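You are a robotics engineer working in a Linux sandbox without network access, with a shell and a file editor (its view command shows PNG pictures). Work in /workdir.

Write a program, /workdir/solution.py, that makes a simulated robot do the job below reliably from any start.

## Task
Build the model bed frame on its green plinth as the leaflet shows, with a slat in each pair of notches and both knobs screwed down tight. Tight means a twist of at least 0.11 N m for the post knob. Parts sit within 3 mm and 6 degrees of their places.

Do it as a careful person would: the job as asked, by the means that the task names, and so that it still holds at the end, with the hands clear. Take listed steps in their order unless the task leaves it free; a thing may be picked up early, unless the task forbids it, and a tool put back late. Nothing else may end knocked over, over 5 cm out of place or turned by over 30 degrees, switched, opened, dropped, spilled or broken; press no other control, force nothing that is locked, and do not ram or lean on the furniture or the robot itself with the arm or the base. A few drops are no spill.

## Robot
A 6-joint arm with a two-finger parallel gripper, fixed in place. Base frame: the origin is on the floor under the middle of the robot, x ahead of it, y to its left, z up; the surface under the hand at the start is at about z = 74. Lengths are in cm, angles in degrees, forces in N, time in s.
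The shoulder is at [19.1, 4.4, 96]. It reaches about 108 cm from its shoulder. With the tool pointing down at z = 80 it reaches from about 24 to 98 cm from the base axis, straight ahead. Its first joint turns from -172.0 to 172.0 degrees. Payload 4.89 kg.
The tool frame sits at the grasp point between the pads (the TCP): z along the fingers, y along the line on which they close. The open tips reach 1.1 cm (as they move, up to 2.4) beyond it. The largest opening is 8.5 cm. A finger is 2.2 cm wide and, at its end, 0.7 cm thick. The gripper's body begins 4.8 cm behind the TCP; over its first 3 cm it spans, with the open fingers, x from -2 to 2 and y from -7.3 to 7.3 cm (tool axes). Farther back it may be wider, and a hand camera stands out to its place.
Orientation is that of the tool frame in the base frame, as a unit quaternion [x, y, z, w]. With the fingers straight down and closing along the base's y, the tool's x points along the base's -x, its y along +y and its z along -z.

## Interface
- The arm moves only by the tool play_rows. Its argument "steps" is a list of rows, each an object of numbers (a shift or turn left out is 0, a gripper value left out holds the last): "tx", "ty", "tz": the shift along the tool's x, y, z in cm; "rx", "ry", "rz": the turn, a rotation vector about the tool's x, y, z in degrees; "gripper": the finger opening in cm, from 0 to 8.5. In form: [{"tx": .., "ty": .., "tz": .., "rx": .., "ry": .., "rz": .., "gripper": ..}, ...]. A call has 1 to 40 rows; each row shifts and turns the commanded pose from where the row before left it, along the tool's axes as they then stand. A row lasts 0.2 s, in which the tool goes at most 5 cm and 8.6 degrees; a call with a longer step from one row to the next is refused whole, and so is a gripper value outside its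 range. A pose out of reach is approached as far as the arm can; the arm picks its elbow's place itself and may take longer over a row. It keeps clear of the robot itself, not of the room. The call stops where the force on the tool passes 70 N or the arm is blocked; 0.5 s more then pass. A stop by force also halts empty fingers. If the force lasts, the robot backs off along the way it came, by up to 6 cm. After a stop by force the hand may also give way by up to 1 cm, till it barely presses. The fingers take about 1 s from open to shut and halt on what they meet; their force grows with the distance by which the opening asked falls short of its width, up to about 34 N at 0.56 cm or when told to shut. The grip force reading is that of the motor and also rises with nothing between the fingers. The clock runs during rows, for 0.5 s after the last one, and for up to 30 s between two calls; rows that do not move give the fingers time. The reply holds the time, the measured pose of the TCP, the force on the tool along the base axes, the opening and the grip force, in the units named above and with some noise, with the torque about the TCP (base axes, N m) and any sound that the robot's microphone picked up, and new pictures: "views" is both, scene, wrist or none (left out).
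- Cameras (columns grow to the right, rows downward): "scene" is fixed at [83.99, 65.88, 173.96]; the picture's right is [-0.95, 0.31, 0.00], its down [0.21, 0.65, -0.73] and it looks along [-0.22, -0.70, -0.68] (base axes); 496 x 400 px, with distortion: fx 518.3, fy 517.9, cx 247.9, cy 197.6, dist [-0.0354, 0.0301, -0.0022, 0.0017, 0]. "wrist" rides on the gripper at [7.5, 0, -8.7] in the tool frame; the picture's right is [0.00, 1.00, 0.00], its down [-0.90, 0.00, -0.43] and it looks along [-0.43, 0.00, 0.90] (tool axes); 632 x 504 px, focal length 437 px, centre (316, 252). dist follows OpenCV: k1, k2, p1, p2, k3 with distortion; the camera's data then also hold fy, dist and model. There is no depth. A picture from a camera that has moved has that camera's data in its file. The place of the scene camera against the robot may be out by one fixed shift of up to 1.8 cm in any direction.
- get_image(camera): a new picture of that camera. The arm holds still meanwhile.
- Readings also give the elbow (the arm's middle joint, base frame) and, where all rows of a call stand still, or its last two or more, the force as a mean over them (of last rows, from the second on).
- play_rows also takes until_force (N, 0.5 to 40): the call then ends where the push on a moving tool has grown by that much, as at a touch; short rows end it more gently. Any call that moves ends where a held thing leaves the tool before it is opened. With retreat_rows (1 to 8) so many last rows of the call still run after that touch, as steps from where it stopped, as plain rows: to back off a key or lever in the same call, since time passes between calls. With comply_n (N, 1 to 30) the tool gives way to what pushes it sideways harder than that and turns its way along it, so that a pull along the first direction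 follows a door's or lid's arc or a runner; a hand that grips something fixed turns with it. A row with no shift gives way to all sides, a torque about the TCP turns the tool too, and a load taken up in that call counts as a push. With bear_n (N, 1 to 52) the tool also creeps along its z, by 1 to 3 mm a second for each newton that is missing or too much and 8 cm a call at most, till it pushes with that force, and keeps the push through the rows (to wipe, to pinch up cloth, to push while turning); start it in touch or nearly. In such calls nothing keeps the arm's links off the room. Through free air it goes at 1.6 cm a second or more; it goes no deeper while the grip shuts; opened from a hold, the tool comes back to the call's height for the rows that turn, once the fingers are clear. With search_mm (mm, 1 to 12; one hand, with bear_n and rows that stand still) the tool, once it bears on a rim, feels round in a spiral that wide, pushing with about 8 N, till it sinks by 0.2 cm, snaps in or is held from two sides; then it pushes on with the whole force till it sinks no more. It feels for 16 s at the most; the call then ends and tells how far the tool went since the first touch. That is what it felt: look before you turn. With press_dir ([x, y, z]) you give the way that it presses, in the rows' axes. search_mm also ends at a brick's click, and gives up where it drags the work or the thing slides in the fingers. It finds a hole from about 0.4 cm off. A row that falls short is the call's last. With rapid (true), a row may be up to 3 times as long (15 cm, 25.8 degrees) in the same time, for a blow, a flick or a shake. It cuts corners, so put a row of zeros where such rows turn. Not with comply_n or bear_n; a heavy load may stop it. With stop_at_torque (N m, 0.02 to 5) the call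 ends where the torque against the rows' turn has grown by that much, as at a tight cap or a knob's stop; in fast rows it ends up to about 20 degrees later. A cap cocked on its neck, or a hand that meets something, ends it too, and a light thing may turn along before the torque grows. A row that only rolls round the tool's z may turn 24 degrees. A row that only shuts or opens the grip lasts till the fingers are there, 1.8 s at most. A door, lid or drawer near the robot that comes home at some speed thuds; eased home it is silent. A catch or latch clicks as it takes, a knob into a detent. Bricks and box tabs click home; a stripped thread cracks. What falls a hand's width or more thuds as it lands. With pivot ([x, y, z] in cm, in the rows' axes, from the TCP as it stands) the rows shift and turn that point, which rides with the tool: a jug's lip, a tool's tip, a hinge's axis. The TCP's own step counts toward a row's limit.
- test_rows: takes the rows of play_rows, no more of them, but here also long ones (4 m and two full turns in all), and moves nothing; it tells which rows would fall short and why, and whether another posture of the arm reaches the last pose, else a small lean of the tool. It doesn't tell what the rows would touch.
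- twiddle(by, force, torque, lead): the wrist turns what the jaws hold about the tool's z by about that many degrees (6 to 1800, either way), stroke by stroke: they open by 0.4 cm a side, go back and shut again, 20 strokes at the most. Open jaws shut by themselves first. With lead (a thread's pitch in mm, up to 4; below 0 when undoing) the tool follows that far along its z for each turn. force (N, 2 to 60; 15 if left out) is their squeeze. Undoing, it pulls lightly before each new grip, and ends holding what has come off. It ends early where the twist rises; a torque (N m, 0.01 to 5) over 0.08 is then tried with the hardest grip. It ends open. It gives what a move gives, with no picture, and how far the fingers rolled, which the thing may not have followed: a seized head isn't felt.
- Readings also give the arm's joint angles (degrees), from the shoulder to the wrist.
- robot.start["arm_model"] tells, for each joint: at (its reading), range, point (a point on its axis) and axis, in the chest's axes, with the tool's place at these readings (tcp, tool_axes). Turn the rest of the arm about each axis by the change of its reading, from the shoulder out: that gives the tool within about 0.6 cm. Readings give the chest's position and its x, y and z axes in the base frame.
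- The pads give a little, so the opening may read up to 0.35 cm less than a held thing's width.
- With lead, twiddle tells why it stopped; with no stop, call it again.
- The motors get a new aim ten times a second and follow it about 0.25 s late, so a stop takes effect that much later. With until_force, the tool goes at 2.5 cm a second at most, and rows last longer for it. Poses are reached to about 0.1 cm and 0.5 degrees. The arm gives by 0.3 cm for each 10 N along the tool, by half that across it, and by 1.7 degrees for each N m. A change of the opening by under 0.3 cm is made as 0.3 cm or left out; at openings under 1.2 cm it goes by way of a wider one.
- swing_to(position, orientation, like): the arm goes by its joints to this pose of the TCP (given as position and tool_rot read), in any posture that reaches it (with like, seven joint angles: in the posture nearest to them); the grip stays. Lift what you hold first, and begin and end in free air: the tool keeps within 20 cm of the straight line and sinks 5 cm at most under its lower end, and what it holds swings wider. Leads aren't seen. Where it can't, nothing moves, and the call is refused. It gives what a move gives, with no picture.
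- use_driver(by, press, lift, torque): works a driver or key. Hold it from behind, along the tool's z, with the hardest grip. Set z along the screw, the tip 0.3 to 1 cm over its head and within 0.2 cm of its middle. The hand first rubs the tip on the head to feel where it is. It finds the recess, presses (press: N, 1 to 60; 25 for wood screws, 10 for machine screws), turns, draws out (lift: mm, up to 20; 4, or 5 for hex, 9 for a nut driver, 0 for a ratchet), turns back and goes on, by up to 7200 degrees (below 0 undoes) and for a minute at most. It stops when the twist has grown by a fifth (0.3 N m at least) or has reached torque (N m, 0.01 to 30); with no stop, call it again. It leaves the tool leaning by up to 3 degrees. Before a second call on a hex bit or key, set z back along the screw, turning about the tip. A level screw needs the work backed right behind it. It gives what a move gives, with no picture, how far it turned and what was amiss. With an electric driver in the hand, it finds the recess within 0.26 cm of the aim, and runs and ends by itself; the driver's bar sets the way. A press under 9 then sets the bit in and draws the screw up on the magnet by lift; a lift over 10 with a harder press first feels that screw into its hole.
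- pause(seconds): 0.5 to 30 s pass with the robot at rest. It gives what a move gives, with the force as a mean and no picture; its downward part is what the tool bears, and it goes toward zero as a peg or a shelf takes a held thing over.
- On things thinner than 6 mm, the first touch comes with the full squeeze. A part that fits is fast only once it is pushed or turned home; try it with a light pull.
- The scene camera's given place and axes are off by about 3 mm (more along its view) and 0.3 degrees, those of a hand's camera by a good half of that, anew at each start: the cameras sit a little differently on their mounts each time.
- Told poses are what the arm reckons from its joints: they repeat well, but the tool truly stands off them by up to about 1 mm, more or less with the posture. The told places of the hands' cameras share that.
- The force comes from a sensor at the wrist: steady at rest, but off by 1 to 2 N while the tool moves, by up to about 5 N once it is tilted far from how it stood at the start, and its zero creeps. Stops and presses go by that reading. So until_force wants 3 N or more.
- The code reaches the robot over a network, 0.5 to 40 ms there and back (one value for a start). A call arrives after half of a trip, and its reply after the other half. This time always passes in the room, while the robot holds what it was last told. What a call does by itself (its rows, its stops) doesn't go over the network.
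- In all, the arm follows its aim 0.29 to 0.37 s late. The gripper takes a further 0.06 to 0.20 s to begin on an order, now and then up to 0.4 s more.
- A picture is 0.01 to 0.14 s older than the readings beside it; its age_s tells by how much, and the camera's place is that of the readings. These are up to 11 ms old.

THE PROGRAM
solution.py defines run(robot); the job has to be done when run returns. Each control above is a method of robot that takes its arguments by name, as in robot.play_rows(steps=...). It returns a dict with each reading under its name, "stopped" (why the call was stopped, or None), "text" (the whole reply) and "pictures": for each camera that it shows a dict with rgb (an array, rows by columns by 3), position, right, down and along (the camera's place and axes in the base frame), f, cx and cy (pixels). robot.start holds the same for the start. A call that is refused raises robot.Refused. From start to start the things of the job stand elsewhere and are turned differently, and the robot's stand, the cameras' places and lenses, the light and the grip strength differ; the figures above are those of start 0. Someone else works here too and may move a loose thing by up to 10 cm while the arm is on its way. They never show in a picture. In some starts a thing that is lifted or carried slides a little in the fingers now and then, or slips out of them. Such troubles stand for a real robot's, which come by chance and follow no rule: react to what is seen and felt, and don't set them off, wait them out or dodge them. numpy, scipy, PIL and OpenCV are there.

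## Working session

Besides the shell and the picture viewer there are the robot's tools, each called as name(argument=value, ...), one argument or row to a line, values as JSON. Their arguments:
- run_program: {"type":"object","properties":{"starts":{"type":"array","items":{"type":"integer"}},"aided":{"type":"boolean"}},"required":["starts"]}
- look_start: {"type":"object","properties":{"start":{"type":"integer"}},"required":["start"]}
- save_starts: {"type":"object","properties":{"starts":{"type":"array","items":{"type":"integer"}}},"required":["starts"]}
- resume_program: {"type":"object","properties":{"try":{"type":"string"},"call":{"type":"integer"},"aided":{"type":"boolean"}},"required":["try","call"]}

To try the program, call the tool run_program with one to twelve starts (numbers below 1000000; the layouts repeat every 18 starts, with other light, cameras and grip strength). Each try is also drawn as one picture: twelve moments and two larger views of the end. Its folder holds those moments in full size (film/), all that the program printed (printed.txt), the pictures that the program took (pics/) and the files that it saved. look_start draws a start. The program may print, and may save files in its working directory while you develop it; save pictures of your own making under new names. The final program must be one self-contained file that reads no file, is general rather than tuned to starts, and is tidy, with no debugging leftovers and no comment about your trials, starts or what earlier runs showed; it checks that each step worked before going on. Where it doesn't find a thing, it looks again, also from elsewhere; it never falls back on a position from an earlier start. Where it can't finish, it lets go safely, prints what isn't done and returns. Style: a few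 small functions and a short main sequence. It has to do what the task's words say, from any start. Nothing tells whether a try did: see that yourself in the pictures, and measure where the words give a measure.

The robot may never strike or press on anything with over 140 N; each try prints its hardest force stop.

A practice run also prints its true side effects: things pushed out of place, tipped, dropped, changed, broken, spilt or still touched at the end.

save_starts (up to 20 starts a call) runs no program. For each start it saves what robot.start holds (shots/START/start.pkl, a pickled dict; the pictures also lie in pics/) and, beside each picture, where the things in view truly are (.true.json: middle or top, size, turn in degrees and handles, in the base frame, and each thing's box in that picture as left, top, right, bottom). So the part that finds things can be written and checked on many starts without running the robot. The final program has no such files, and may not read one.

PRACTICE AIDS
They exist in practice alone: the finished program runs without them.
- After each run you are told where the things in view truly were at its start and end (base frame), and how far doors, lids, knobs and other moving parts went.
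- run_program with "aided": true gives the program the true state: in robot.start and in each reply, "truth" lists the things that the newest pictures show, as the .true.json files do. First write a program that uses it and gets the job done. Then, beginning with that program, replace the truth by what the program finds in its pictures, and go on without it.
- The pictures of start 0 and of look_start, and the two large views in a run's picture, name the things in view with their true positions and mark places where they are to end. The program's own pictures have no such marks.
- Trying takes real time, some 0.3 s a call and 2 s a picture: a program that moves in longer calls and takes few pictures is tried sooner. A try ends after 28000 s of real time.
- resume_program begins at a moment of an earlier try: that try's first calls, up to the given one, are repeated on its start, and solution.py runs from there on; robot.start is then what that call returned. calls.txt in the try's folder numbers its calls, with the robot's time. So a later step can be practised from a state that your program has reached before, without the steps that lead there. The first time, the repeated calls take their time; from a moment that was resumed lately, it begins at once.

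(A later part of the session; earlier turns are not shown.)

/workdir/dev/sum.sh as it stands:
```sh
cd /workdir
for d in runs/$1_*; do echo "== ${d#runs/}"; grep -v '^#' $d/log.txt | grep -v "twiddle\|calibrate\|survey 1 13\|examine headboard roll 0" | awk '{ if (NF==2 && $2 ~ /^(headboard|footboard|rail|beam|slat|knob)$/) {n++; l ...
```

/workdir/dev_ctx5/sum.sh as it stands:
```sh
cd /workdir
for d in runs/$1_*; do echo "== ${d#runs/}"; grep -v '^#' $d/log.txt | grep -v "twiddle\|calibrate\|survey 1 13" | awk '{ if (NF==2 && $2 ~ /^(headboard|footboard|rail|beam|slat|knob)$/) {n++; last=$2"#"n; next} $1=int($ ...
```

run_program(
  starts=[108,109,110,111,112,113,114,115,116,117,118,119],
  aided=true,
)

```text
start 108: the program ran to its end; ended at 1495 s after 368 calls; force stops 0; side effects: none; picture: runs/050_start108/film.png
truly, at the start (base frame, cm): model plinth middle [60.9, -37.0, 74.9], turned -49.0 degrees; model headboard middle [91.3, -9.7, 80.8], turned -128.0 degrees; model footboard middle [39.0, -41.1, 77.6], turned -121.0 degrees; side rail middle [78.0, -22.6, 75.5], turned 137.0 degrees; side rail middle [82.9, -18.3, 75.5], turned 126.0 degrees; center beam middle [48.4, -22.0, 74.8], turned -139.0 degrees; bed slat middle [23.8, -42.6, 74.4], turned 92.0 degrees; bed slat middle [27.2, -66.6, 74.4], turned -138.0 degrees; bed slat middle [38.3, -23.6, 74.4], turned -45.0 degrees; bed slat middle [51.6, -56.6, 74.4], turned 63.0 degrees; bed slat middle [39.3, -69.2, 74.4], turned -138.0 degrees; bed slat middle [29.9, -53.1, 74.4], turned -30.0 degrees; post knob middle [71.5, 1.5, 75.4], turned 132.0 degrees; post knob middle [80.2, 0.0, 75.4], turned -129.0 degrees
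truly, at the end (base frame, cm): model plinth middle [60.9, -37.0, 74.9], turned -49.0 degrees; model headboard middle [53.2, -28.1, 81.8], turned -49.0 degrees; model footboard middle [68.6, -45.9, 78.6], turned 131.0 degrees; side rail middle [55.2, -41.9, 79.5], turned -49.0 degrees; side rail middle [66.6, -32.1, 79.5], turned 131.0 degrees; center beam middle [60.9, -37.0, 78.4], turned 131.0 degrees; bed slat middle [57.6, -33.2, 79.6], turned 130.0 degrees; bed slat middle [62.0, -38.3, 79.6], turned -50.0 degrees; bed slat middle [55.3, -30.6, 79.6], turned 130.0 degrees; bed slat middle [64.2, -40.9, 79.6], turned -50.0 degrees; bed slat middle [66.4, -43.4, 79.6], turned 130.0 degrees; bed slat middle [59.8, -35.7, 79.6], turned -50.0 degrees; post knob middle [46.7, -32.8, 89.0], turned 87.0 degrees; post knob middle [58.8, -22.3, 89.0], turned -178.0 degrees
Trouble: the rail has been moved.
The bed is built.

start 109: the program ran to its end; ended at 1277 s after 332 calls; force stops 0; side effects: none; picture: runs/050_start109/film.png
truly, at the start (base frame, cm): model plinth middle [64.9, -32.2, 74.9], turned 142.0 degrees; model headboard middle [91.3, -20.6, 80.8], turned -142.0 degrees; model footboard middle [43.7, -45.4, 77.6], turned 138.0 degrees; side rail middle [74.6, -17.2, 75.5], turned 136.0 degrees; side rail middle [95.5, -5.5, 75.5], turned 146.0 degrees; center beam middle [46.0, -20.5, 74.8], turned -147.0 degrees; bed slat middle [35.3, -40.0, 74.4], turned 126.0 degrees; bed slat middle [27.9, -47.2, 74.4], turned 45.0 degrees; bed slat middle [28.3, -57.0, 74.4], turned -140.0 degrees; bed slat middle [43.0, -67.4, 74.4], turned 46.0 degrees; bed slat middle [51.5, -55.5, 74.4], turned 47.0 degrees; bed slat middle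 [19.6, -61.5, 74.4], turned -159.0 degrees; post knob middle [64.8, 2.9, 75.4], turned -154.0 degrees; post knob middle [62.3, -3.0, 75.4], turned -154.0 degrees
truly, at the end (base frame, cm): model plinth middle [64.9, -32.2, 74.9], turned 142.0 degrees; model headboard middle [55.6, -25.0, 81.8], turned -37.0 degrees; model footboard middle [74.2, -39.5, 78.6], turned 142.0 degrees; side rail middle [60.3, -38.2, 79.5], turned -38.0 degrees; side rail middle [69.5, -26.3, 79.5], turned 142.0 degrees; center beam middle [64.9, -32.3, 78.4], turned 142.0 degrees; bed slat middle [58.2, -27.0, 79.6], turned 142.0 degrees; bed slat middle [60.8, -29.1, 79.6], turned -38.0 degrees; bed slat middle [63.6, -31.2, 79.6], turned 142.0 degrees; bed slat middle [71.6, -37.4, 79.6], turned -38.0 degrees; bed slat middle [68.9, -35.3, 79.6], turned -38.0 degrees; bed slat middle [66.2, -33.3, 79.6], turned 142.0 degrees; post knob middle [59.9, -18.2, 89.0], turned 171.0 degrees; post knob middle [50.2, -30.9, 89.0], turned 171.0 degrees
The bed is built.

start 110: the program ran to its end; ended at 1619 s after 402 calls; force stops 0; side effects: none; picture: runs/050_start110/film.png
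truly, at the start (base frame, cm): model plinth middle [71.3, -44.3, 74.9], turned 139.0 degrees; model headboard middle [100.2, -27.3, 80.8], turned -134.0 degrees; model footboard middle [49.9, -54.0, 77.6], turned -113.0 degrees; side rail middle [81.0, -31.2, 75.5], turned 130.0 degrees; side rail middle [87.6, -30.2, 75.5], turned 138.0 degrees; center beam middle [62.2, -23.1, 74.8], turned -136.0 degrees; bed slat middle [41.2, -58.5, 74.4], turned -129.0 degrees; bed slat middle [28.2, -73.5, 74.4], turned -138.0 degrees; bed slat middle [30.5, -66.2, 74.4], turned -110.0 degrees; bed slat middle [67.7, -72.8, 74.4], turned 51.0 degrees; bed slat middle [53.5, -75.9, 74.4], turned -108.0 degrees; bed slat middle [37.4, -60.9, 74.4], turned -136.0 degrees; post knob middle [91.5, -15.8, 75.4], turned -1.0 degrees; post knob middle [88.2, -5.4, 75.4], turned -119.0 degrees
truly, at the end (base frame, cm): model plinth middle [71.3, -44.3, 74.9], turned 139.0 degrees; model headboard middle [62.4, -36.6, 81.8], turned -41.0 degrees; model footboard middle [80.2, -52.1, 78.6], turned 139.0 degrees; side rail middle [66.3, -50.0, 79.5], turned -41.0 degrees; side rail middle [76.2, -38.6, 79.5], turned 139.0 degrees; center beam middle [71.3, -44.4, 78.4], turned -41.0 degrees; bed slat middle [64.9, -38.7, 79.6], turned 139.0 degrees; bed slat middle [70.0, -43.2, 79.6], turned 139.0 degrees; bed slat middle [67.5, -41.0, 79.6], turned 139.0 degrees; bed slat middle [75.1, -47.7, 79.6], turned -41.0 degrees; bed slat middle [72.6, -45.4, 79.6], turned -41.0 degrees; bed slat middle [77.7, -49.9, 79.6], turned 139.0 degrees; post knob middle [67.1, -30.1, 89.0], turned -42.0 degrees; post knob middle [56.7, -42.2, 89.0], turned -157.0 degrees
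Trouble: the rail has been moved.
The bed is built.

start 111: the program ran to its end; ended at 1259 s after 335 calls; force stops 0; side effects: none; picture: runs/050_start111/film.png
truly, at the start (base frame, cm): model plinth middle [66.1, -34.0, 74.9], turned -136.0 degrees; model headboard middle [93.6, -4.2, 80.8], turned 10.0 degrees; model footboard middle [51.8, -47.2, 77.6], turned 45.0 degrees; side rail middle [77.4, -16.8, 75.5], turned 141.0 degrees; side rail middle [79.5, -10.0, 75.5], turned -41.0 degrees; center beam middle [52.1, -21.7, 74.8], turned -133.0 degrees; bed slat middle [41.9, -46.3, 74.4], turned 38.0 degrees; bed slat middle [55.8, -24.1, 74.4], turned 142.0 degrees; bed slat middle [31.6, -48.9, 74.4], turned -124.0 degrees; bed slat middle [60.1, -61.5, 74.4], turned 145.0 degrees; bed slat middle [50.3, -75.7, 74.4], turned 72.0 degrees; bed slat middle [44.8, -64.9, 74.4], turned 120.0 degrees; post knob middle [89.8, -20.4, 75.4], turned -130.0 degrees; post knob middle [80.0, 3.6, 75.4], turned -89.0 degrees
truly, at the end (base frame, cm): model plinth middle [66.1, -34.0, 74.9], turned -136.0 degrees; model headboard middle [57.7, -42.2, 81.8], turned 44.0 degrees; model footboard middle [74.6, -25.8, 78.6], turned -136.0 degrees; side rail middle [71.4, -39.4, 79.5], turned 44.0 degrees; side rail middle [60.9, -28.6, 79.5], turned -136.0 degrees; center beam middle [66.2, -34.0, 78.4], turned -136.0 degrees; bed slat middle [64.9, -35.2, 79.6], turned 44.0 degrees; bed slat middle [62.5, -37.6, 79.6], turned -136.0 degrees; bed slat middle [60.1, -39.9, 79.6], turned -136.0 degrees; bed slat middle [69.8, -30.5, 79.6], turned 44.0 degrees; bed slat middle [72.3, -28.1, 79.6], turned -136.0 degrees; bed slat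 middle [67.4, -32.8, 79.6], turned 44.0 degrees; post knob middle [51.6, -36.9, 89.0], turned -101.0 degrees; post knob middle [62.8, -48.4, 89.0], turned -45.0 degrees
The bed is built.

start 112: the program ran to its end; ended at 1860 s after 478 calls; force stops 0; side effects: none; picture: runs/050_start112/film.png
truly, at the start (base frame, cm): model plinth middle [62.6, -29.9, 74.9], turned -128.0 degrees; model headboard middle [99.3, -13.3, 80.8], turned -94.0 degrees; model footboard middle [46.7, -51.5, 77.6], turned 100.0 degrees; side rail middle [75.7, -15.6, 75.5], turned 134.0 degrees; side rail middle [83.4, -14.2, 75.5], turned -40.0 degrees; center beam middle [41.4, -28.5, 74.8], turned -133.0 degrees; bed slat middle [29.8, -45.2, 74.4], turned 55.0 degrees; bed slat middle [45.8, -66.5, 74.4], turned -130.0 degrees; bed slat middle [26.9, -49.8, 74.4], turned -131.0 degrees; bed slat middle [37.6, -69.9, 74.4], turned -111.0 degrees; bed slat middle [54.7, -60.0, 74.4], turned -52.0 degrees; bed slat middle [19.2, -56.3, 74.4], turned 70.0 degrees; post knob middle [83.1, -2.5, 75.4], turned 148.0 degrees; post knob middle [75.1, -0.9, 75.4], turned -125.0 degrees
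truly, at the end (base frame, cm): model plinth middle [62.6, -29.9, 74.9], turned -128.0 degrees; model headboard middle [55.4, -39.3, 81.8], turned 52.0 degrees; model footboard middle [69.8, -20.6, 78.6], turned -128.0 degrees; side rail middle [56.6, -25.4, 79.5], turned -128.0 degrees; side rail middle [68.5, -34.6, 79.5], turned 52.0 degrees; center beam middle [62.6, -29.9, 78.4], turned -128.0 degrees; bed slat middle [57.4, -36.7, 79.6], turned 52.0 degrees; bed slat middle [65.7, -26.0, 79.6], turned -128.0 degrees; bed slat middle [59.5, -34.0, 79.6], turned -128.0 degrees; bed slat middle [63.6, -28.6, 79.6], turned 52.0 degrees; bed slat middle [67.8, -23.3, 79.6], turned -128.0 degrees; bed slat middle [61.5, -31.3, 79.6], turned -128.0 degrees; post knob middle [48.6, -35.0, 89.0], turned -156.0 degrees; post knob middle [61.3, -44.7, 89.0], turned -70.0 degrees
Trouble: the rail has slipped.
Trouble: the rail has been moved.
The bed is built.

start 113: the program ran to its end; ended at 5436 s after 1376 calls; force stops 0; side effects: none; picture: runs/050_start113/film.png
truly, at the start (base frame, cm): model plinth middle [65.0, -45.6, 74.9], turned -125.0 degrees; model headboard middle [98.5, -18.2, 80.8], turned -134.0 degrees; model footboard middle [52.4, -70.2, 77.6], turned -140.0 degrees; side rail middle [80.1, -12.3, 75.5], turned -127.0 degrees; side rail middle [83.9, -34.4, 75.5], turned 128.0 degrees; center beam middle [53.3, -35.3, 74.8], turned -135.0 degrees; bed slat middle [38.0, -58.3, 74.4], turned -130.0 degrees; bed slat middle [30.4, -64.0, 74.4], turned -118.0 degrees; bed slat middle [22.2, -74.8, 74.4], turned 48.0 degrees; bed slat middle [69.3, -68.0, 74.4], turned -30.0 degrees; bed slat middle [36.0, -78.8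, 74.4], turned -139.0 degrees; bed slat middle [64.5, -86.8, 74.4], turned 168.0 degrees; post knob middle [83.5, -18.9, 75.4], turned -53.0 degrees; post knob middle [63.3, -21.9, 75.4], turned -56.0 degrees
truly, at the end (base frame, cm): model plinth middle [65.0, -45.6, 74.9], turned -125.0 degrees; model headboard middle [71.8, -35.9, 81.8], turned -125.0 degrees; model footboard middle [58.2, -55.2, 78.6], turned 55.0 degrees; side rail middle [58.8, -41.2, 79.5], turned -125.0 degrees; side rail middle [47.0, -63.6, 75.8], turned 48.0 degrees; center beam middle [53.3, -35.3, 74.8], turned -135.0 degrees; bed slat middle [38.0, -58.3, 74.4], turned -130.0 degrees; bed slat middle [30.4, -64.0, 74.4], turned -118.0 degrees; bed slat middle [22.2, -74.8, 74.4], turned 48.0 degrees; bed slat middle [69.3, -68.0, 74.4], turned -30.0 degrees; bed slat middle [36.0, -78.8, 74.4], turned -139.0 degrees; bed slat middle [64.5, -86.8, 74.4], turned 168.0 degrees; post knob middle [83.5, -18.9, 75.4], turned -53.0 degrees; post knob middle [63.3, -21.9, 75.4], turned -56.0 degrees
Trouble: the rail has slipped.
Trouble: the rail has been moved.
Trouble: the fingers met something at the rail.
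Trouble: the fingers met something at the rail.
Trouble: no rail is in sight that can be put in.
Trouble: the fingers met something at the rail.
Trouble: the fingers met something at the rail.
Trouble: the rail has slipped.
Trouble: the fingers met something at the rail.
Trouble: no rail is in sight that can be put in.
Trouble: the fingers met something at the rail.
Trouble: the fingers met something at the rail.
Not done: rail, beam, slat, slat, slat, slat, slat, slat, knob, knob.

start 114: the program ran to its end; ended at 1392 s after 379 calls; force stops 0; side effects: none; picture: runs/050_start114/film.png
truly, at the start (base frame, cm): model plinth middle [65.4, -35.9, 74.9], turned 133.0 degrees; model headboard middle [98.1, -14.2, 80.8], turned -172.0 degrees; model footboard middle [50.3, -55.0, 77.6], turned 28.0 degrees; side rail middle [77.0, -24.3, 75.5], turned 140.0 degrees; side rail middle [81.1, -19.9, 75.5], turned 142.0 degrees; center beam middle [46.8, -26.2, 74.8], turned 56.0 degrees; bed slat middle [34.6, -50.5, 74.4], turned -136.0 degrees; bed slat middle [35.5, -60.4, 74.4], turned -137.0 degrees; bed slat middle [24.4, -72.1, 74.4], turned 74.0 degrees; bed slat middle [56.0, -77.2, 74.4], turned 105.0 degrees; bed slat middle [29.8, -61.9, 74.4], turned 47.0 degrees; bed slat middle [44.0, -68.1, 74.4], turned -47.0 degrees; post knob middle [71.5, -6.1, 75.4], turned 40.0 degrees; post knob middle [64.8, -12.0, 75.4], turned 151.0 degrees
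truly, at the end (base frame, cm): model plinth middle [65.4, -35.9, 74.9], turned 133.0 degrees; model headboard middle [57.4, -27.2, 81.8], turned -47.0 degrees; model footboard middle [73.4, -44.5, 78.6], turned 133.0 degrees; side rail middle [59.9, -41.0, 79.5], turned -47.0 degrees; side rail middle [70.9, -30.8, 79.5], turned 133.0 degrees; center beam middle [65.4, -35.9, 78.4], turned 133.0 degrees; bed slat middle [59.6, -29.6, 79.6], turned -47.0 degrees; bed slat middle [64.3, -34.6, 79.6], turned 133.0 degrees; bed slat middle [66.5, -37.1, 79.6], turned 133.0 degrees; bed slat middle [71.2, -42.1, 79.6], turned -47.0 degrees; bed slat middle [62.0, -32.1, 79.6], turned -47.0 degrees; bed slat middle [68.8, -39.6, 79.6], turned 133.0 degrees; post knob middle [62.8, -21.2, 89.0], turned -4.0 degrees; post knob middle [51.1, -32.2, 89.0], turned 106.0 degrees
Trouble: the beam has slipped.
The bed is built.

start 115: the program ran to its end; ended at 1241 s after 323 calls; force stops 0; side effects: none; picture: runs/050_start115/film.png
truly, at the start (base frame, cm): model plinth middle [68.7, -41.5, 74.9], turned 137.0 degrees; model headboard middle [88.2, -1.7, 80.8], turned 79.0 degrees; model footboard middle [58.2, -55.6, 77.6], turned 41.0 degrees; side rail middle [81.1, -23.1, 75.5], turned 134.0 degrees; side rail middle [93.7, -26.4, 75.5], turned 119.0 degrees; center beam middle [75.2, -26.3, 74.8], turned -44.0 degrees; bed slat middle [52.5, -26.2, 74.4], turned 139.0 degrees; bed slat middle [28.1, -62.4, 74.4], turned -139.0 degrees; bed slat middle [38.6, -53.0, 74.4], turned -123.0 degrees; bed slat middle [53.3, -58.5, 74.4], turned 51.0 degrees; bed slat middle [53.8, -65.4, 74.4], turned -138.0 degrees; bed slat middle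 [54.3, -82.3, 74.4], turned -146.0 degrees; post knob middle [77.2, -12.9, 75.4], turned -164.0 degrees; post knob middle [69.1, -9.2, 75.4], turned -69.0 degrees
truly, at the end (base frame, cm): model plinth middle [68.7, -41.5, 74.9], turned 137.0 degrees; model headboard middle [60.1, -33.5, 81.8], turned -43.0 degrees; model footboard middle [77.2, -49.6, 78.6], turned 137.0 degrees; side rail middle [63.5, -47.0, 79.5], turned -43.0 degrees; side rail middle [73.8, -36.1, 79.5], turned 137.0 degrees; center beam middle [68.6, -41.6, 78.4], turned 137.0 degrees; bed slat middle [62.5, -35.7, 79.6], turned 137.0 degrees; bed slat middle [67.4, -40.4, 79.6], turned 137.0 degrees; bed slat middle [64.9, -38.1, 79.6], turned 137.0 degrees; bed slat middle [69.9, -42.7, 79.6], turned -44.0 degrees; bed slat middle [72.4, -45.1, 79.6], turned 137.0 degrees; bed slat middle [74.9, -47.4, 79.6], turned 137.0 degrees; post knob middle [65.0, -27.2, 89.0], turned 157.0 degrees; post knob middle [54.1, -38.9, 89.0], turned -112.0 degrees
The bed is built.

start 116: the program ran to its end; ended at 2273 s after 583 calls; force stops 0; side effects: none; picture: runs/050_start116/film.png
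truly, at the start (base frame, cm): model plinth middle [69.2, -24.5, 74.9], turned -47.0 degrees; model headboard middle [95.3, -12.9, 80.8], turned -143.0 degrees; model footboard middle [59.9, -42.4, 77.6], turned 15.0 degrees; side rail middle [97.0, -1.2, 75.5], turned -35.0 degrees; side rail middle [84.7, -15.8, 75.5], turned 131.0 degrees; center beam middle [51.7, -15.1, 74.8], turned -136.0 degrees; bed slat middle [33.8, -35.1, 74.4], turned 102.0 degrees; bed slat middle [20.5, -51.7, 74.4], turned 120.0 degrees; bed slat middle [32.3, -62.8, 74.4], turned 19.0 degrees; bed slat middle [54.7, -52.6, 74.4], turned -139.0 degrees; bed slat middle [40.3, -49.3, 74.4], turned -147.0 degrees; bed slat middle [45.9, -65.5, 74.4], turned -134.0 degrees; post knob middle [79.1, -2.5, 75.4], turned 118.0 degrees; post knob middle [51.2, -10.3, 75.4], turned -32.0 degrees
truly, at the end (base frame, cm): model plinth middle [69.2, -24.5, 74.9], turned -47.0 degrees; model headboard middle [61.2, -15.8, 81.8], turned -48.0 degrees; model footboard middle [77.1, -33.2, 78.6], turned 133.0 degrees; side rail middle [63.7, -29.6, 79.5], turned -47.0 degrees; side rail middle [74.7, -19.4, 79.5], turned 133.0 degrees; center beam middle [69.2, -24.6, 78.4], turned 132.0 degrees; bed slat middle [63.4, -18.3, 79.6], turned -47.0 degrees; bed slat middle [74.9, -30.8, 79.6], turned 133.0 degrees; bed slat middle [70.4, -25.8, 79.6], turned -47.0 degrees; bed slat middle [68.1, -23.3, 79.6], turned 133.0 degrees; bed slat middle [65.8, -20.8, 79.6], turned -47.0 degrees; bed slat middle [72.6, -28.3, 79.6], turned 133.0 degrees; post knob middle [66.6, -9.9, 89.0], turned 70.0 degrees; post knob middle [54.8, -20.7, 89.0], turned -80.0 degrees
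Trouble: the rail has slipped.
Trouble: the rail has slipped.
Trouble: the fingers met something at the rail.
Trouble: the slat has been moved.
The bed is built.

start 117: the program ran to its end; ended at 1248 s after 326 calls; force stops 0; side effects: none; picture: runs/050_start117/film.png
truly, at the start (base frame, cm): model plinth middle [66.7, -30.6, 74.9], turned 42.0 degrees; model headboard middle [92.6, -7.5, 80.8], turned -132.0 degrees; model footboard middle [54.0, -49.5, 77.6], turned 48.0 degrees; side rail middle [101.5, 2.6, 75.5], turned 94.0 degrees; side rail middle [85.8, -16.5, 75.5], turned -47.0 degrees; center beam middle [61.4, -11.5, 74.8], turned -142.0 degrees; bed slat middle [39.3, -39.3, 74.4], turned -167.0 degrees; bed slat middle [34.0, -59.8, 74.4], turned 49.0 degrees; bed slat middle [36.1, -52.9, 74.4], turned -120.0 degrees; bed slat middle [72.8, -46.4, 74.4], turned -56.0 degrees; bed slat middle [46.5, -76.3, 74.4], turned -140.0 degrees; bed slat middle [56.6, -61.2, 74.4], turned -137.0 degrees; post knob middle [73.8, -2.5, 75.4], turned -114.0 degrees; post knob middle [79.1, -0.4, 75.4], turned 52.0 degrees
truly, at the end (base frame, cm): model plinth middle [66.7, -30.6, 74.9], turned 42.0 degrees; model headboard middle [57.9, -38.4, 81.8], turned 42.0 degrees; model footboard middle [75.5, -22.7, 78.6], turned -138.0 degrees; side rail middle [61.7, -25.0, 79.5], turned -138.0 degrees; side rail middle [71.7, -36.2, 79.5], turned 42.0 degrees; center beam middle [66.7, -30.5, 78.4], turned -138.0 degrees; bed slat middle [60.4, -36.3, 79.6], turned -138.0 degrees; bed slat middle [65.4, -31.7, 79.6], turned 42.0 degrees; bed slat middle [62.9, -34.0, 79.6], turned -138.0 degrees; bed slat middle [70.5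, -27.2, 79.6], turned -138.0 degrees; bed slat middle [73.0, -24.9, 79.6], turned -138.0 degrees; bed slat middle [68.0, -29.4, 79.6], turned -138.0 degrees; post knob middle [62.8, -44.8, 89.0], turned -69.0 degrees; post knob middle [52.0, -33.0, 89.0], turned 97.0 degrees
The bed is built.

start 118: the program ran to its end; ended at 1260 s after 324 calls; force stops 0; side effects: none; picture: runs/050_start118/film.png
truly, at the start (base frame, cm): model plinth middle [71.0, -24.1, 74.9], turned -36.0 degrees; model headboard middle [95.2, 10.5, 80.8], turned -53.0 degrees; model footboard middle [61.9, -43.5, 77.6], turned 59.0 degrees; side rail middle [78.3, -3.8, 75.5], turned 135.0 degrees; side rail middle [100.3, -10.0, 75.5], turned 121.0 degrees; center beam middle [50.5, -12.4, 74.8], turned -139.0 degrees; bed slat middle [49.3, -29.5, 74.4], turned -146.0 degrees; bed slat middle [52.2, -57.7, 74.4], turned -124.0 degrees; bed slat middle [40.4, -31.9, 74.4], turned -107.0 degrees; bed slat middle [55.5, -46.8, 74.4], turned -138.0 degrees; bed slat middle [62.4, -59.4, 74.4], turned -135.0 degrees; bed slat middle [35.7, -45.4, 74.4], turned 74.0 degrees; post knob middle [81.5, 5.8, 75.4], turned -171.0 degrees; post knob middle [105.8, -2.3, 75.4], turned 35.0 degrees
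truly, at the end (base frame, cm): model plinth middle [71.0, -24.1, 74.9], turned -36.0 degrees; model headboard middle [61.5, -17.2, 81.8], turned -36.0 degrees; model footboard middle [80.6, -31.1, 78.6], turned 144.0 degrees; side rail middle [66.6, -30.2, 79.5], turned -36.0 degrees; side rail middle [75.5, -18.0, 79.5], turned 144.0 degrees; center beam middle [71.1, -24.2, 78.4], turned 144.0 degrees; bed slat middle [67.0, -21.1, 79.6], turned 144.0 degrees; bed slat middle [75.1, -27.1, 79.6], turned 144.0 degrees; bed slat middle [64.2, -19.1, 79.6], turned 144.0 degrees; bed slat middle [72.4, -25.1, 79.6], turned 144.0 degrees; bed slat middle [77.9, -29.1, 79.6], turned 144.0 degrees; bed slat middle [69.6, -23.1, 79.6], turned 144.0 degrees; post knob middle [56.3, -23.2, 89.0], turned 162.0 degrees; post knob middle [65.6, -10.3, 89.0], turned 1.0 degrees
The bed is built.

start 119: the program ran to its end; ended at 21770 s after 6556 calls; force stops 0; side effects: none; picture: runs/050_start119/film.png
truly, at the start (base frame, cm): model plinth middle [60.7, -34.8, 74.9], turned -136.0 degrees; model headboard middle [77.3, -2.5, 80.8], turned -146.0 degrees; model footboard middle [34.8, -41.4, 77.6], turned 53.0 degrees; side rail middle [75.3, -21.6, 75.5], turned 130.0 degrees; side rail middle [79.0, -14.9, 75.5], turned 128.0 degrees; center beam middle [47.9, -20.6, 74.8], turned -141.0 degrees; bed slat middle [23.6, -63.2, 74.4], turned -132.0 degrees; bed slat middle [17.0, -45.6, 74.4], turned -50.0 degrees; bed slat middle [33.6, -55.0, 74.4], turned 45.0 degrees; bed slat middle [45.2, -53.9, 74.4], turned 172.0 degrees; bed slat middle [49.3, -62.9, 74.4], turned 134.0 degrees; bed slat middle [32.6, -63.7, 74.4], turned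 52.0 degrees; post knob middle [91.5, -6.0, 75.4], turned -97.0 degrees; post knob middle [64.3, -6.3, 75.4], turned 118.0 degrees; bed frame leaflet middle [78.9, -57.2, 87.3], turned -133.0 degrees
truly, at the end (base frame, cm): model plinth middle [60.7, -34.8, 74.9], turned -136.0 degrees; model headboard middle [52.4, -42.9, 81.8], turned 44.0 degrees; model footboard middle [69.2, -26.6, 78.6], turned -136.0 degrees; side rail middle [66.1, -40.2, 79.5], turned 44.0 degrees; side rail middle [55.5, -29.3, 79.5], turned -136.0 degrees; center beam middle [61.7, -34.3, 80.2], turned 42.0 degrees; bed slat middle [33.5, -46.2, 74.4], turned 35.0 degrees; bed slat middle [54.6, -40.7, 80.0], turned 44.0 degrees; bed slat middle [40.6, -27.5, 74.4], turned 146.0 degrees; bed slat middle [19.0, -66.3, 74.4], turned 16.0 degrees; bed slat middle [42.8, -68.7, 74.4], turned -103.0 degrees; bed slat middle [24.7, -55.6, 74.4], turned 23.0 degrees; post knob middle [91.5, -6.0, 75.4], turned -97.0 degrees; post knob middle [64.3, -6.3, 75.4], turned 118.0 degrees; bed frame leaflet middle [78.9, -57.2, 87.3], turned -133.0 degrees
Trouble: the beam isn't in the fingers.
Trouble: the beam doesn't sit in its place.
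Trouble: the slat doesn't sit in its place.
Trouble: no slat is in sight that can be put in.
Trouble: no slat is in sight that can be put in.
Trouble: no slat is in sight that can be put in.
Trouble: no slat is in sight that can be put in.
Trouble: no slat is in sight that can be put in.
Trouble: no slat is in sight that can be put in.
Trouble: no slat is in sight that can be put in.
Trouble: no slat is in sight that can be put in.
Trouble: no slat is in sight that can be put in.
Not done: slat, slat, slat, slat, slat, slat, knob, knob.
```

```bash
cd /workdir; sh dev/sum.sh 050 25
```

```text
== 050_start108
[rail#3] 285 Trouble: the rail has been moved.
373 survey 3 11 [ 78.3 -40.9 41.9 112. ]
[rail#4] 426 examine rail roll 0 [ 73.86 -13.45 75.5 ] 136 truth [-0.13 0.08 -0. ] yaw 0.1 tilt 0 {0: 0.97, 90: 0.47, -90: 0.48, -
[rail#5] 540 examine rail roll 0 [ 82.83 -18.15 75.5 ] 127 truth [-0.16 0.03 -0. ] yaw -0.7 tilt 0 {0: 0.95, 90: 0.5, -90: 0.43, -
[slat#7] 749 WIGGLE -0.49
[knob#14] 1494 The bed is built.
1494 real 3036 s cpu 391
== 050_start109
[knob#13] 1277 The bed is built.
1277 real 2690 s cpu 274
== 050_start110
17 find plinth NONE
[headboard#1] 243 WIGGLE -0.02
246 WIGGLE -0.72
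[footboard#2] 312 WIGGLE -0.59
[rail#3] 349 Trouble: the rail has been moved.
438 survey 3 11 [ 77.2 -56.2 42.8 127.2]
[rail#4] 493 examine rail roll 0 [ 84.85 -36.41 75.5 ] 130 truth [-0.1 0.02 0. ] yaw -0.4 tilt 0 {0: 0.96, 90: 0.49, -90: 0.41, -1
[rail#5] 606 examine rail roll 0 [ 87.57 -30.16 75.5 ] 139 truth [-0.05 0.01 0. ] yaw -0.5 tilt 0 {0: 0.97, 90: 0.5, -90: 0.47, -1
[slat#12] 1074 examine slat roll 0 [ 37.41 -60.89 74.45] 135 truth [ 0. 0.01 -0.05] yaw -0.7 tilt 0 {0: 0.97, 90: 0.65}
[knob#14] 1619 The bed is built.
1619 real 3288 s cpu 440
== 050_start111
[headboard#1] 205 WIGGLE -0.69
[slat#7] 546 WIGGLE -0.41
[slat#9] 652 WIGGLE -0.21
655 WIGGLE -0.19
658 WIGGLE -0.17
[knob#13] 1259 The bed is built.
1259 real 2808 s cpu 386
== 050_start112
[headboard#1] 220 WIGGLE -0.42
223 WIGGLE -0.32
[rail#3] 307 STOP [75.46, -16.07, 86.39] w 0.0 stopped in row 5: the held thing left the tool; the commande
310 Trouble: the rail has slipped.
392 survey 3 11 [ 83.3 -40.3 36.6 111.4]
[rail#4] 439 examine rail roll 0 [ 83.42 -14.29 75.5 ] -41 truth [-0. 0.12 0. ] yaw -0.1 tilt 0 {0: 0.89, 90: 0.56, -90: 0.57, -12
478 Trouble: the rail has been moved.
561 survey 3 11 [ 83.5 -40.6 36.2 111.3]
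[rail#5] 606 examine rail roll 0 [ 89.08 -17.28 75.5 ] -41 truth [-0.03 0.21 0. ] yaw 0.7 tilt 0 {0: 0.9, 90: 0.53, -90: 0.63, -12
[rail#6] 715 examine rail roll 90 [ 77.36 -13.88 74.93] 132 truth [ 0.04 -0.13 0.23] yaw 0.2 tilt 90 {0: 0.59, 90: 0.85, -90: 0.83
764 SET DOWN [ 43.75 -47.15 75.37] roll 25 hand 12 -> 65
817 examine rail roll 90 [ 42.22 -46.09 75.81] -128 truth [-0.04 -0.02 -0.07] yaw 0.6 tilt 90 {0: 0.62, 90: 0.9, -90: 0.84, -127: 
865 SET DOWN [ 43.75 -47.15 75.37] roll 25 hand 7 -> 65
912 examine rail roll 0 [ 44.34 -47.69 76.39] -128 truth [-0.09 0.13 0.01] yaw 0.4 tilt 8 {0: 0.9, 90: 0.54, -90: 0.52, -127: 0.53
[slat#12] 1301 WIGGLE -0.51
1304 WIGGLE -0.21
[slat#13] 1360 WIGGLE -0.10
[knob#15] 1860 The bed is built.
1860 real 3572 s cpu 558
== 050_start113
[rail#4] 346 STOP [81.91, -32.08, 90.77] w 0.0 stopped in row 6: the held thing left the tool; the commande
350 Trouble: the rail has slipped.
438 survey 4 10 [ 73.2 -55.9 46.3 126.9]
[rail#5] 491 examine rail roll 90 [ 85.61 -31.65 74.88] 119 truth [-0.04 -0.08 -0.04] yaw 0.2 tilt 90 {0: 0.54, 90: 0.99, -90: 0.8
540 SET DOWN [ 46.85 -63.32 75.34] roll 25 hand 6 -> 66
593 examine rail roll 90 [ 48.17 -64.23 75.84] 55 truth [-0.04 -0.03 0.07] yaw 0.0 tilt 90 {0: 0.49, 90: 0.99, -90: 0.82, -127: 0.
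652 SET DOWN [ 46.85 -63.32 75.34] roll 25 hand 11 -> 66
697 examine rail roll 90 [ 48.17 -64.42 75.85] 55 truth [-0.05 -0.04 0.07] yaw 0.3 tilt 90 {0: 0.61, 90: 0.99, -90: 0.8, -127: 0.6
753 SET DOWN [ 46.85 -63.32 75.34] roll 25 hand 11 -> 66
798 examine rail roll 90 [ 48.11 -64.27 75.84] 54 truth [-0.03 -0.04 0.01] yaw -0.1 tilt 90 {0: 0.61, 90: 0.98, -90: 0.82, -127: 0
853 SET DOWN [ 46.85 -63.32 75.34] roll 25 hand 11 -> 66
899 examine rail roll 90 [ 48.13 -64.38 75.85] 55 truth [-0.03 -0.04 -0.01] yaw -0.5 tilt 90 {0: 0.6, 90: 0.99, -90: 0.81, -127: 0
951 Trouble: the rail has been moved.
1038 survey 4 10 [ 45.9 127.4 72.7 -56.4]
[rail#6] 1087 examine rail roll 90 [ 49.95 -71.06 74.92] 59 truth [-0.06 -0.12 -0.03] yaw 0.2 tilt 90 {0: 0.53, 90: 0.96, -90: 0.8
1141 SET DOWN [ 46.86 -63.34 75.35] roll 25 hand 0 -> 65
1186 examine rail roll 90 [ 48.76 -64.58 75.85] 60 truth [-0. -0.05 0.05] yaw -0.3 tilt 90 {0: 0.58, 90: 0.96, -90: 0.78, -127: 0.
1241 SET DOWN [ 46.86 -63.34 75.35] roll 25 hand 5 -> 65
1288 examine rail roll 90 [ 48.16 -64.43 75.86] 54 truth [-0.02 -0.06 -0.06] yaw -0.4 tilt 90 {0: 0.6, 90: 0.98, -90: 0.8, -127: 0
1343 SET DOWN [ 46.86 -63.34 75.35] roll 25 hand 5 -> 65
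1389 examine rail roll 0 [ 46.97 -63.52 76.66] 55 truth [ 0.02 -0.04 -0.05] yaw 0.0 tilt 25 {0: 0.94, 90: 0.55, -90: 0.55, -127: 0
1438 Trouble: the fingers met something at the rail.
1526 survey 4 10 [ 46.1 127.8 72.8 -56.1]
[rail#7] 1582 examine rail roll 90 [ 47.04 -63.65 75.88] 48 truth [-0.07 -0.07 0. ] yaw 0.1 tilt 90 {0: 0.57, 90: 0.95, -90: 0.8, 
1637 SET DOWN [ 46.83 -63.31 75.33] roll 25 hand 11 -> 66
== 050_start114
[headboard#1] 215 WIGGLE 0.01
218 WIGGLE -0.30
221 WIGGLE -0.39
[beam#5] 387 STOP [49.31, -22.33, 88.71] w 0.0 stopped in row 4: the held thing left the tool; the commande
390 Trouble: the beam has slipped.
474 survey 5 9 [ 78.5 -45.6 41.7 117.4]
[beam#6] 518 examine beam roll 0 [ 47.28 -25.84 74.74] 56 truth [-0.1 0.03 0.06] yaw -0.3 tilt 0 {0: 0.95, 90: 0.87}
[knob#14] 1392 The bed is built.
1392 real 2897 s cpu 320
== 050_start115
[beam#5] 405 WIGGLE -0.61
[knob#13] 1241 The bed is built.
1241 real 2784 s cpu 283
== 050_start116
[rail#3] 277 STOP [84.41, -16.0, 83.92] w 0.0 stopped in row 4: the held thing left the tool; the commande
280 Trouble: the rail has slipped.
366 survey 3 11 [ 88.2 -40.9 31.6 112.2]
[rail#4] 413 examine rail roll 0 [97.03 -1.14 75.5 ] -35 truth [ 0.01 -0.07 0. ] yaw -0.3 tilt 0 {0: 0.93, 90: 0.5, -90: 0.58, -12
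[rail#5] 512 examine rail roll 90 [ 87.18 -13.88 74.91] 134 truth [-0.03 -0.11 -0. ] yaw 0.0 tilt 90 {0: 0.5, 90: 0.98, -90: 0.78,
562 SET DOWN [ 51.09 -35.5 75.39] roll 25 hand 12 -> 65
562 STOP [80.52, -19.86, 81.71] w 0.0 stopped in row 14: the held thing left the tool; the command
568 Trouble: the rail has slipped.
652 survey 4 10 [ 88.3 -40.9 31.1 112.3]
[rail#6] 709 examine rail roll 90 [ 81.54 -16.38 74.81] 144 truth [-0.06 -0.01 0.01] yaw -0.4 tilt 90 {0: 0.51, 90: 0.99, -90: 0.8
756 SET DOWN [ 51.08 -35.48 75.4 ] roll 25 hand 6 -> 65
809 examine rail roll 0 [ 50.89 -35.48 76.63] -138 truth [ 0.01 0. -0.03] yaw -0.3 tilt 25 {0: 0.97, 90: 0.57, -90: 0.59, -127: 0.
846 Trouble: the fingers met something at the rail.
927 survey 4 10 [ 88.2 -41. 31.6 112.2]
[rail#7] 972 examine rail roll 90 [ 51.2 -35.75 75.83] -128 truth [ 0.04 -0.03 -0.03] yaw 0.6 tilt 90 {0: 0.56, 90: 0.97, -90: 0.7
1020 SET DOWN [ 51.08 -35.48 75.38] roll 25 hand 7 -> 65
1066 examine rail roll 0 [ 51.61 -36.23 76.4 ] -138 truth [-0.01 -0.03 -0.01] yaw -0.2 tilt 8 {0: 0.96, 90: 0.53, -90: 0.5, -127: 
[slat#11] 1363 Trouble: the slat has been moved.
1448 survey 8 6 [ 88.4 -41. 31.1 112.2]
[slat#12] 1486 examine slat roll 0 [ 54.74 -52.61 74.45] 131 truth [ 0.03 0.02 -0.05] yaw -0.4 tilt 0 {0: 0.97, 90: 0.67}
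[slat#13] 1571 examine slat roll 0 [ 31.19 -69.71 74.45] 108 truth [ 0.01 -0.01 -0.05] yaw -0.2 tilt 0 {0: 0.95, 90: 0.54}
[slat#14] 1665 examine slat roll 0 [ 45.86 -65.48 74.45] 136 truth [-0.04 -0.01 -0.05] yaw 0.3 tilt 0 {0: 0.97, 90: 0.64}
[slat#15] 1753 examine slat roll 0 [ 20.52 -51.72 74.47] 30 truth [-0.01 0.04 -0.07] yaw 0.0 tilt 0 {0: 1.0, 90: 0.59}
[knob#17] 2273 The bed is built.
2273 real 4067 s cpu 724
== 050_start117
[knob#13] 1248 The bed is built.
1248 real 2601 s cpu 236
== 050_start118
[knob#13] 1260 The bed is built.
1260 real 2721 s cpu 289
== 050_start119
[beam#5] 402 examine beam roll 90 [ 47.73 -20.22 75.61] 39 truth [-0.11 -0.72 0.55] yaw -0.3 tilt 0 {0: 0.94, 90: 0.98}
442 STOP [44.89, -23.32, 78.02] w 0.0 stopped in row 1: the held thing left the tool; the commande
444 Trouble: the beam isn't in the fingers.
529 survey 5 9 [ 77.1 -41.4 42.1 112.2]
[beam#6] 568 examine beam roll 0 [ 47.5 -20.16 74.86] 36 truth [ 0.04 0.05 -0.05] yaw -0.4 tilt 0 {0: 0.93, 90: 0.94}
614 WIGGLE -0.03
618 WIGGLE -0.01
621 WIGGLE 0.00
621 down 0.65 NOT IN
649 Trouble: the beam doesn't sit in its place.
739 survey 5 9 [ 41. 112.1 77.4 -41.4]
[beam#7] 783 examine beam roll 0 [ 60.87 -34.6 80.23] -136 truth [-0.02 0.02 -0.03] yaw -0.2 tilt 9 {0: 0.97, 90: 0.89}
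843 WIGGLE -0.46
[slat#8] 930 WIGGLE -0.02
933 WIGGLE -0.02
936 WIGGLE 0.02
936 down 0.27 NOT IN
961 Trouble: the slat doesn't sit in its place.
1047 survey 6 8 [ 78.2 -40.8 41.4 111.6]
[slat#9] 1105 examine slat roll 0 [ 33.56 -54.96 74.45] 135 truth [-0.05 0. -0.05] yaw 0.1 tilt 0 {0: 0.94, 90: 0.68}
1148 SET DOWN [ 31.15 -42.88 74. ] roll 0 hand 0 -> 0
1184 examine slat roll 0 [ 31.15 -42.89 74.45] 126 truth [-0.04 -0.03 -0.05] yaw -0.2 tilt 0 {0: 0.95, 90: 0.68}
1224 SET DOWN [ 28.09 -44.95 74. ] roll 0 hand 0 -> 0
1261 examine slat roll 0 [ 28.09 -45.05 74.45] -148 truth [-0.03 -0.03 -0.05] yaw 0.1 tilt 0 {0: 0.95, 90: 0.67}
1305 SET DOWN [ 31.15 -42.88 74. ] roll 0 hand 0 -> 0
```

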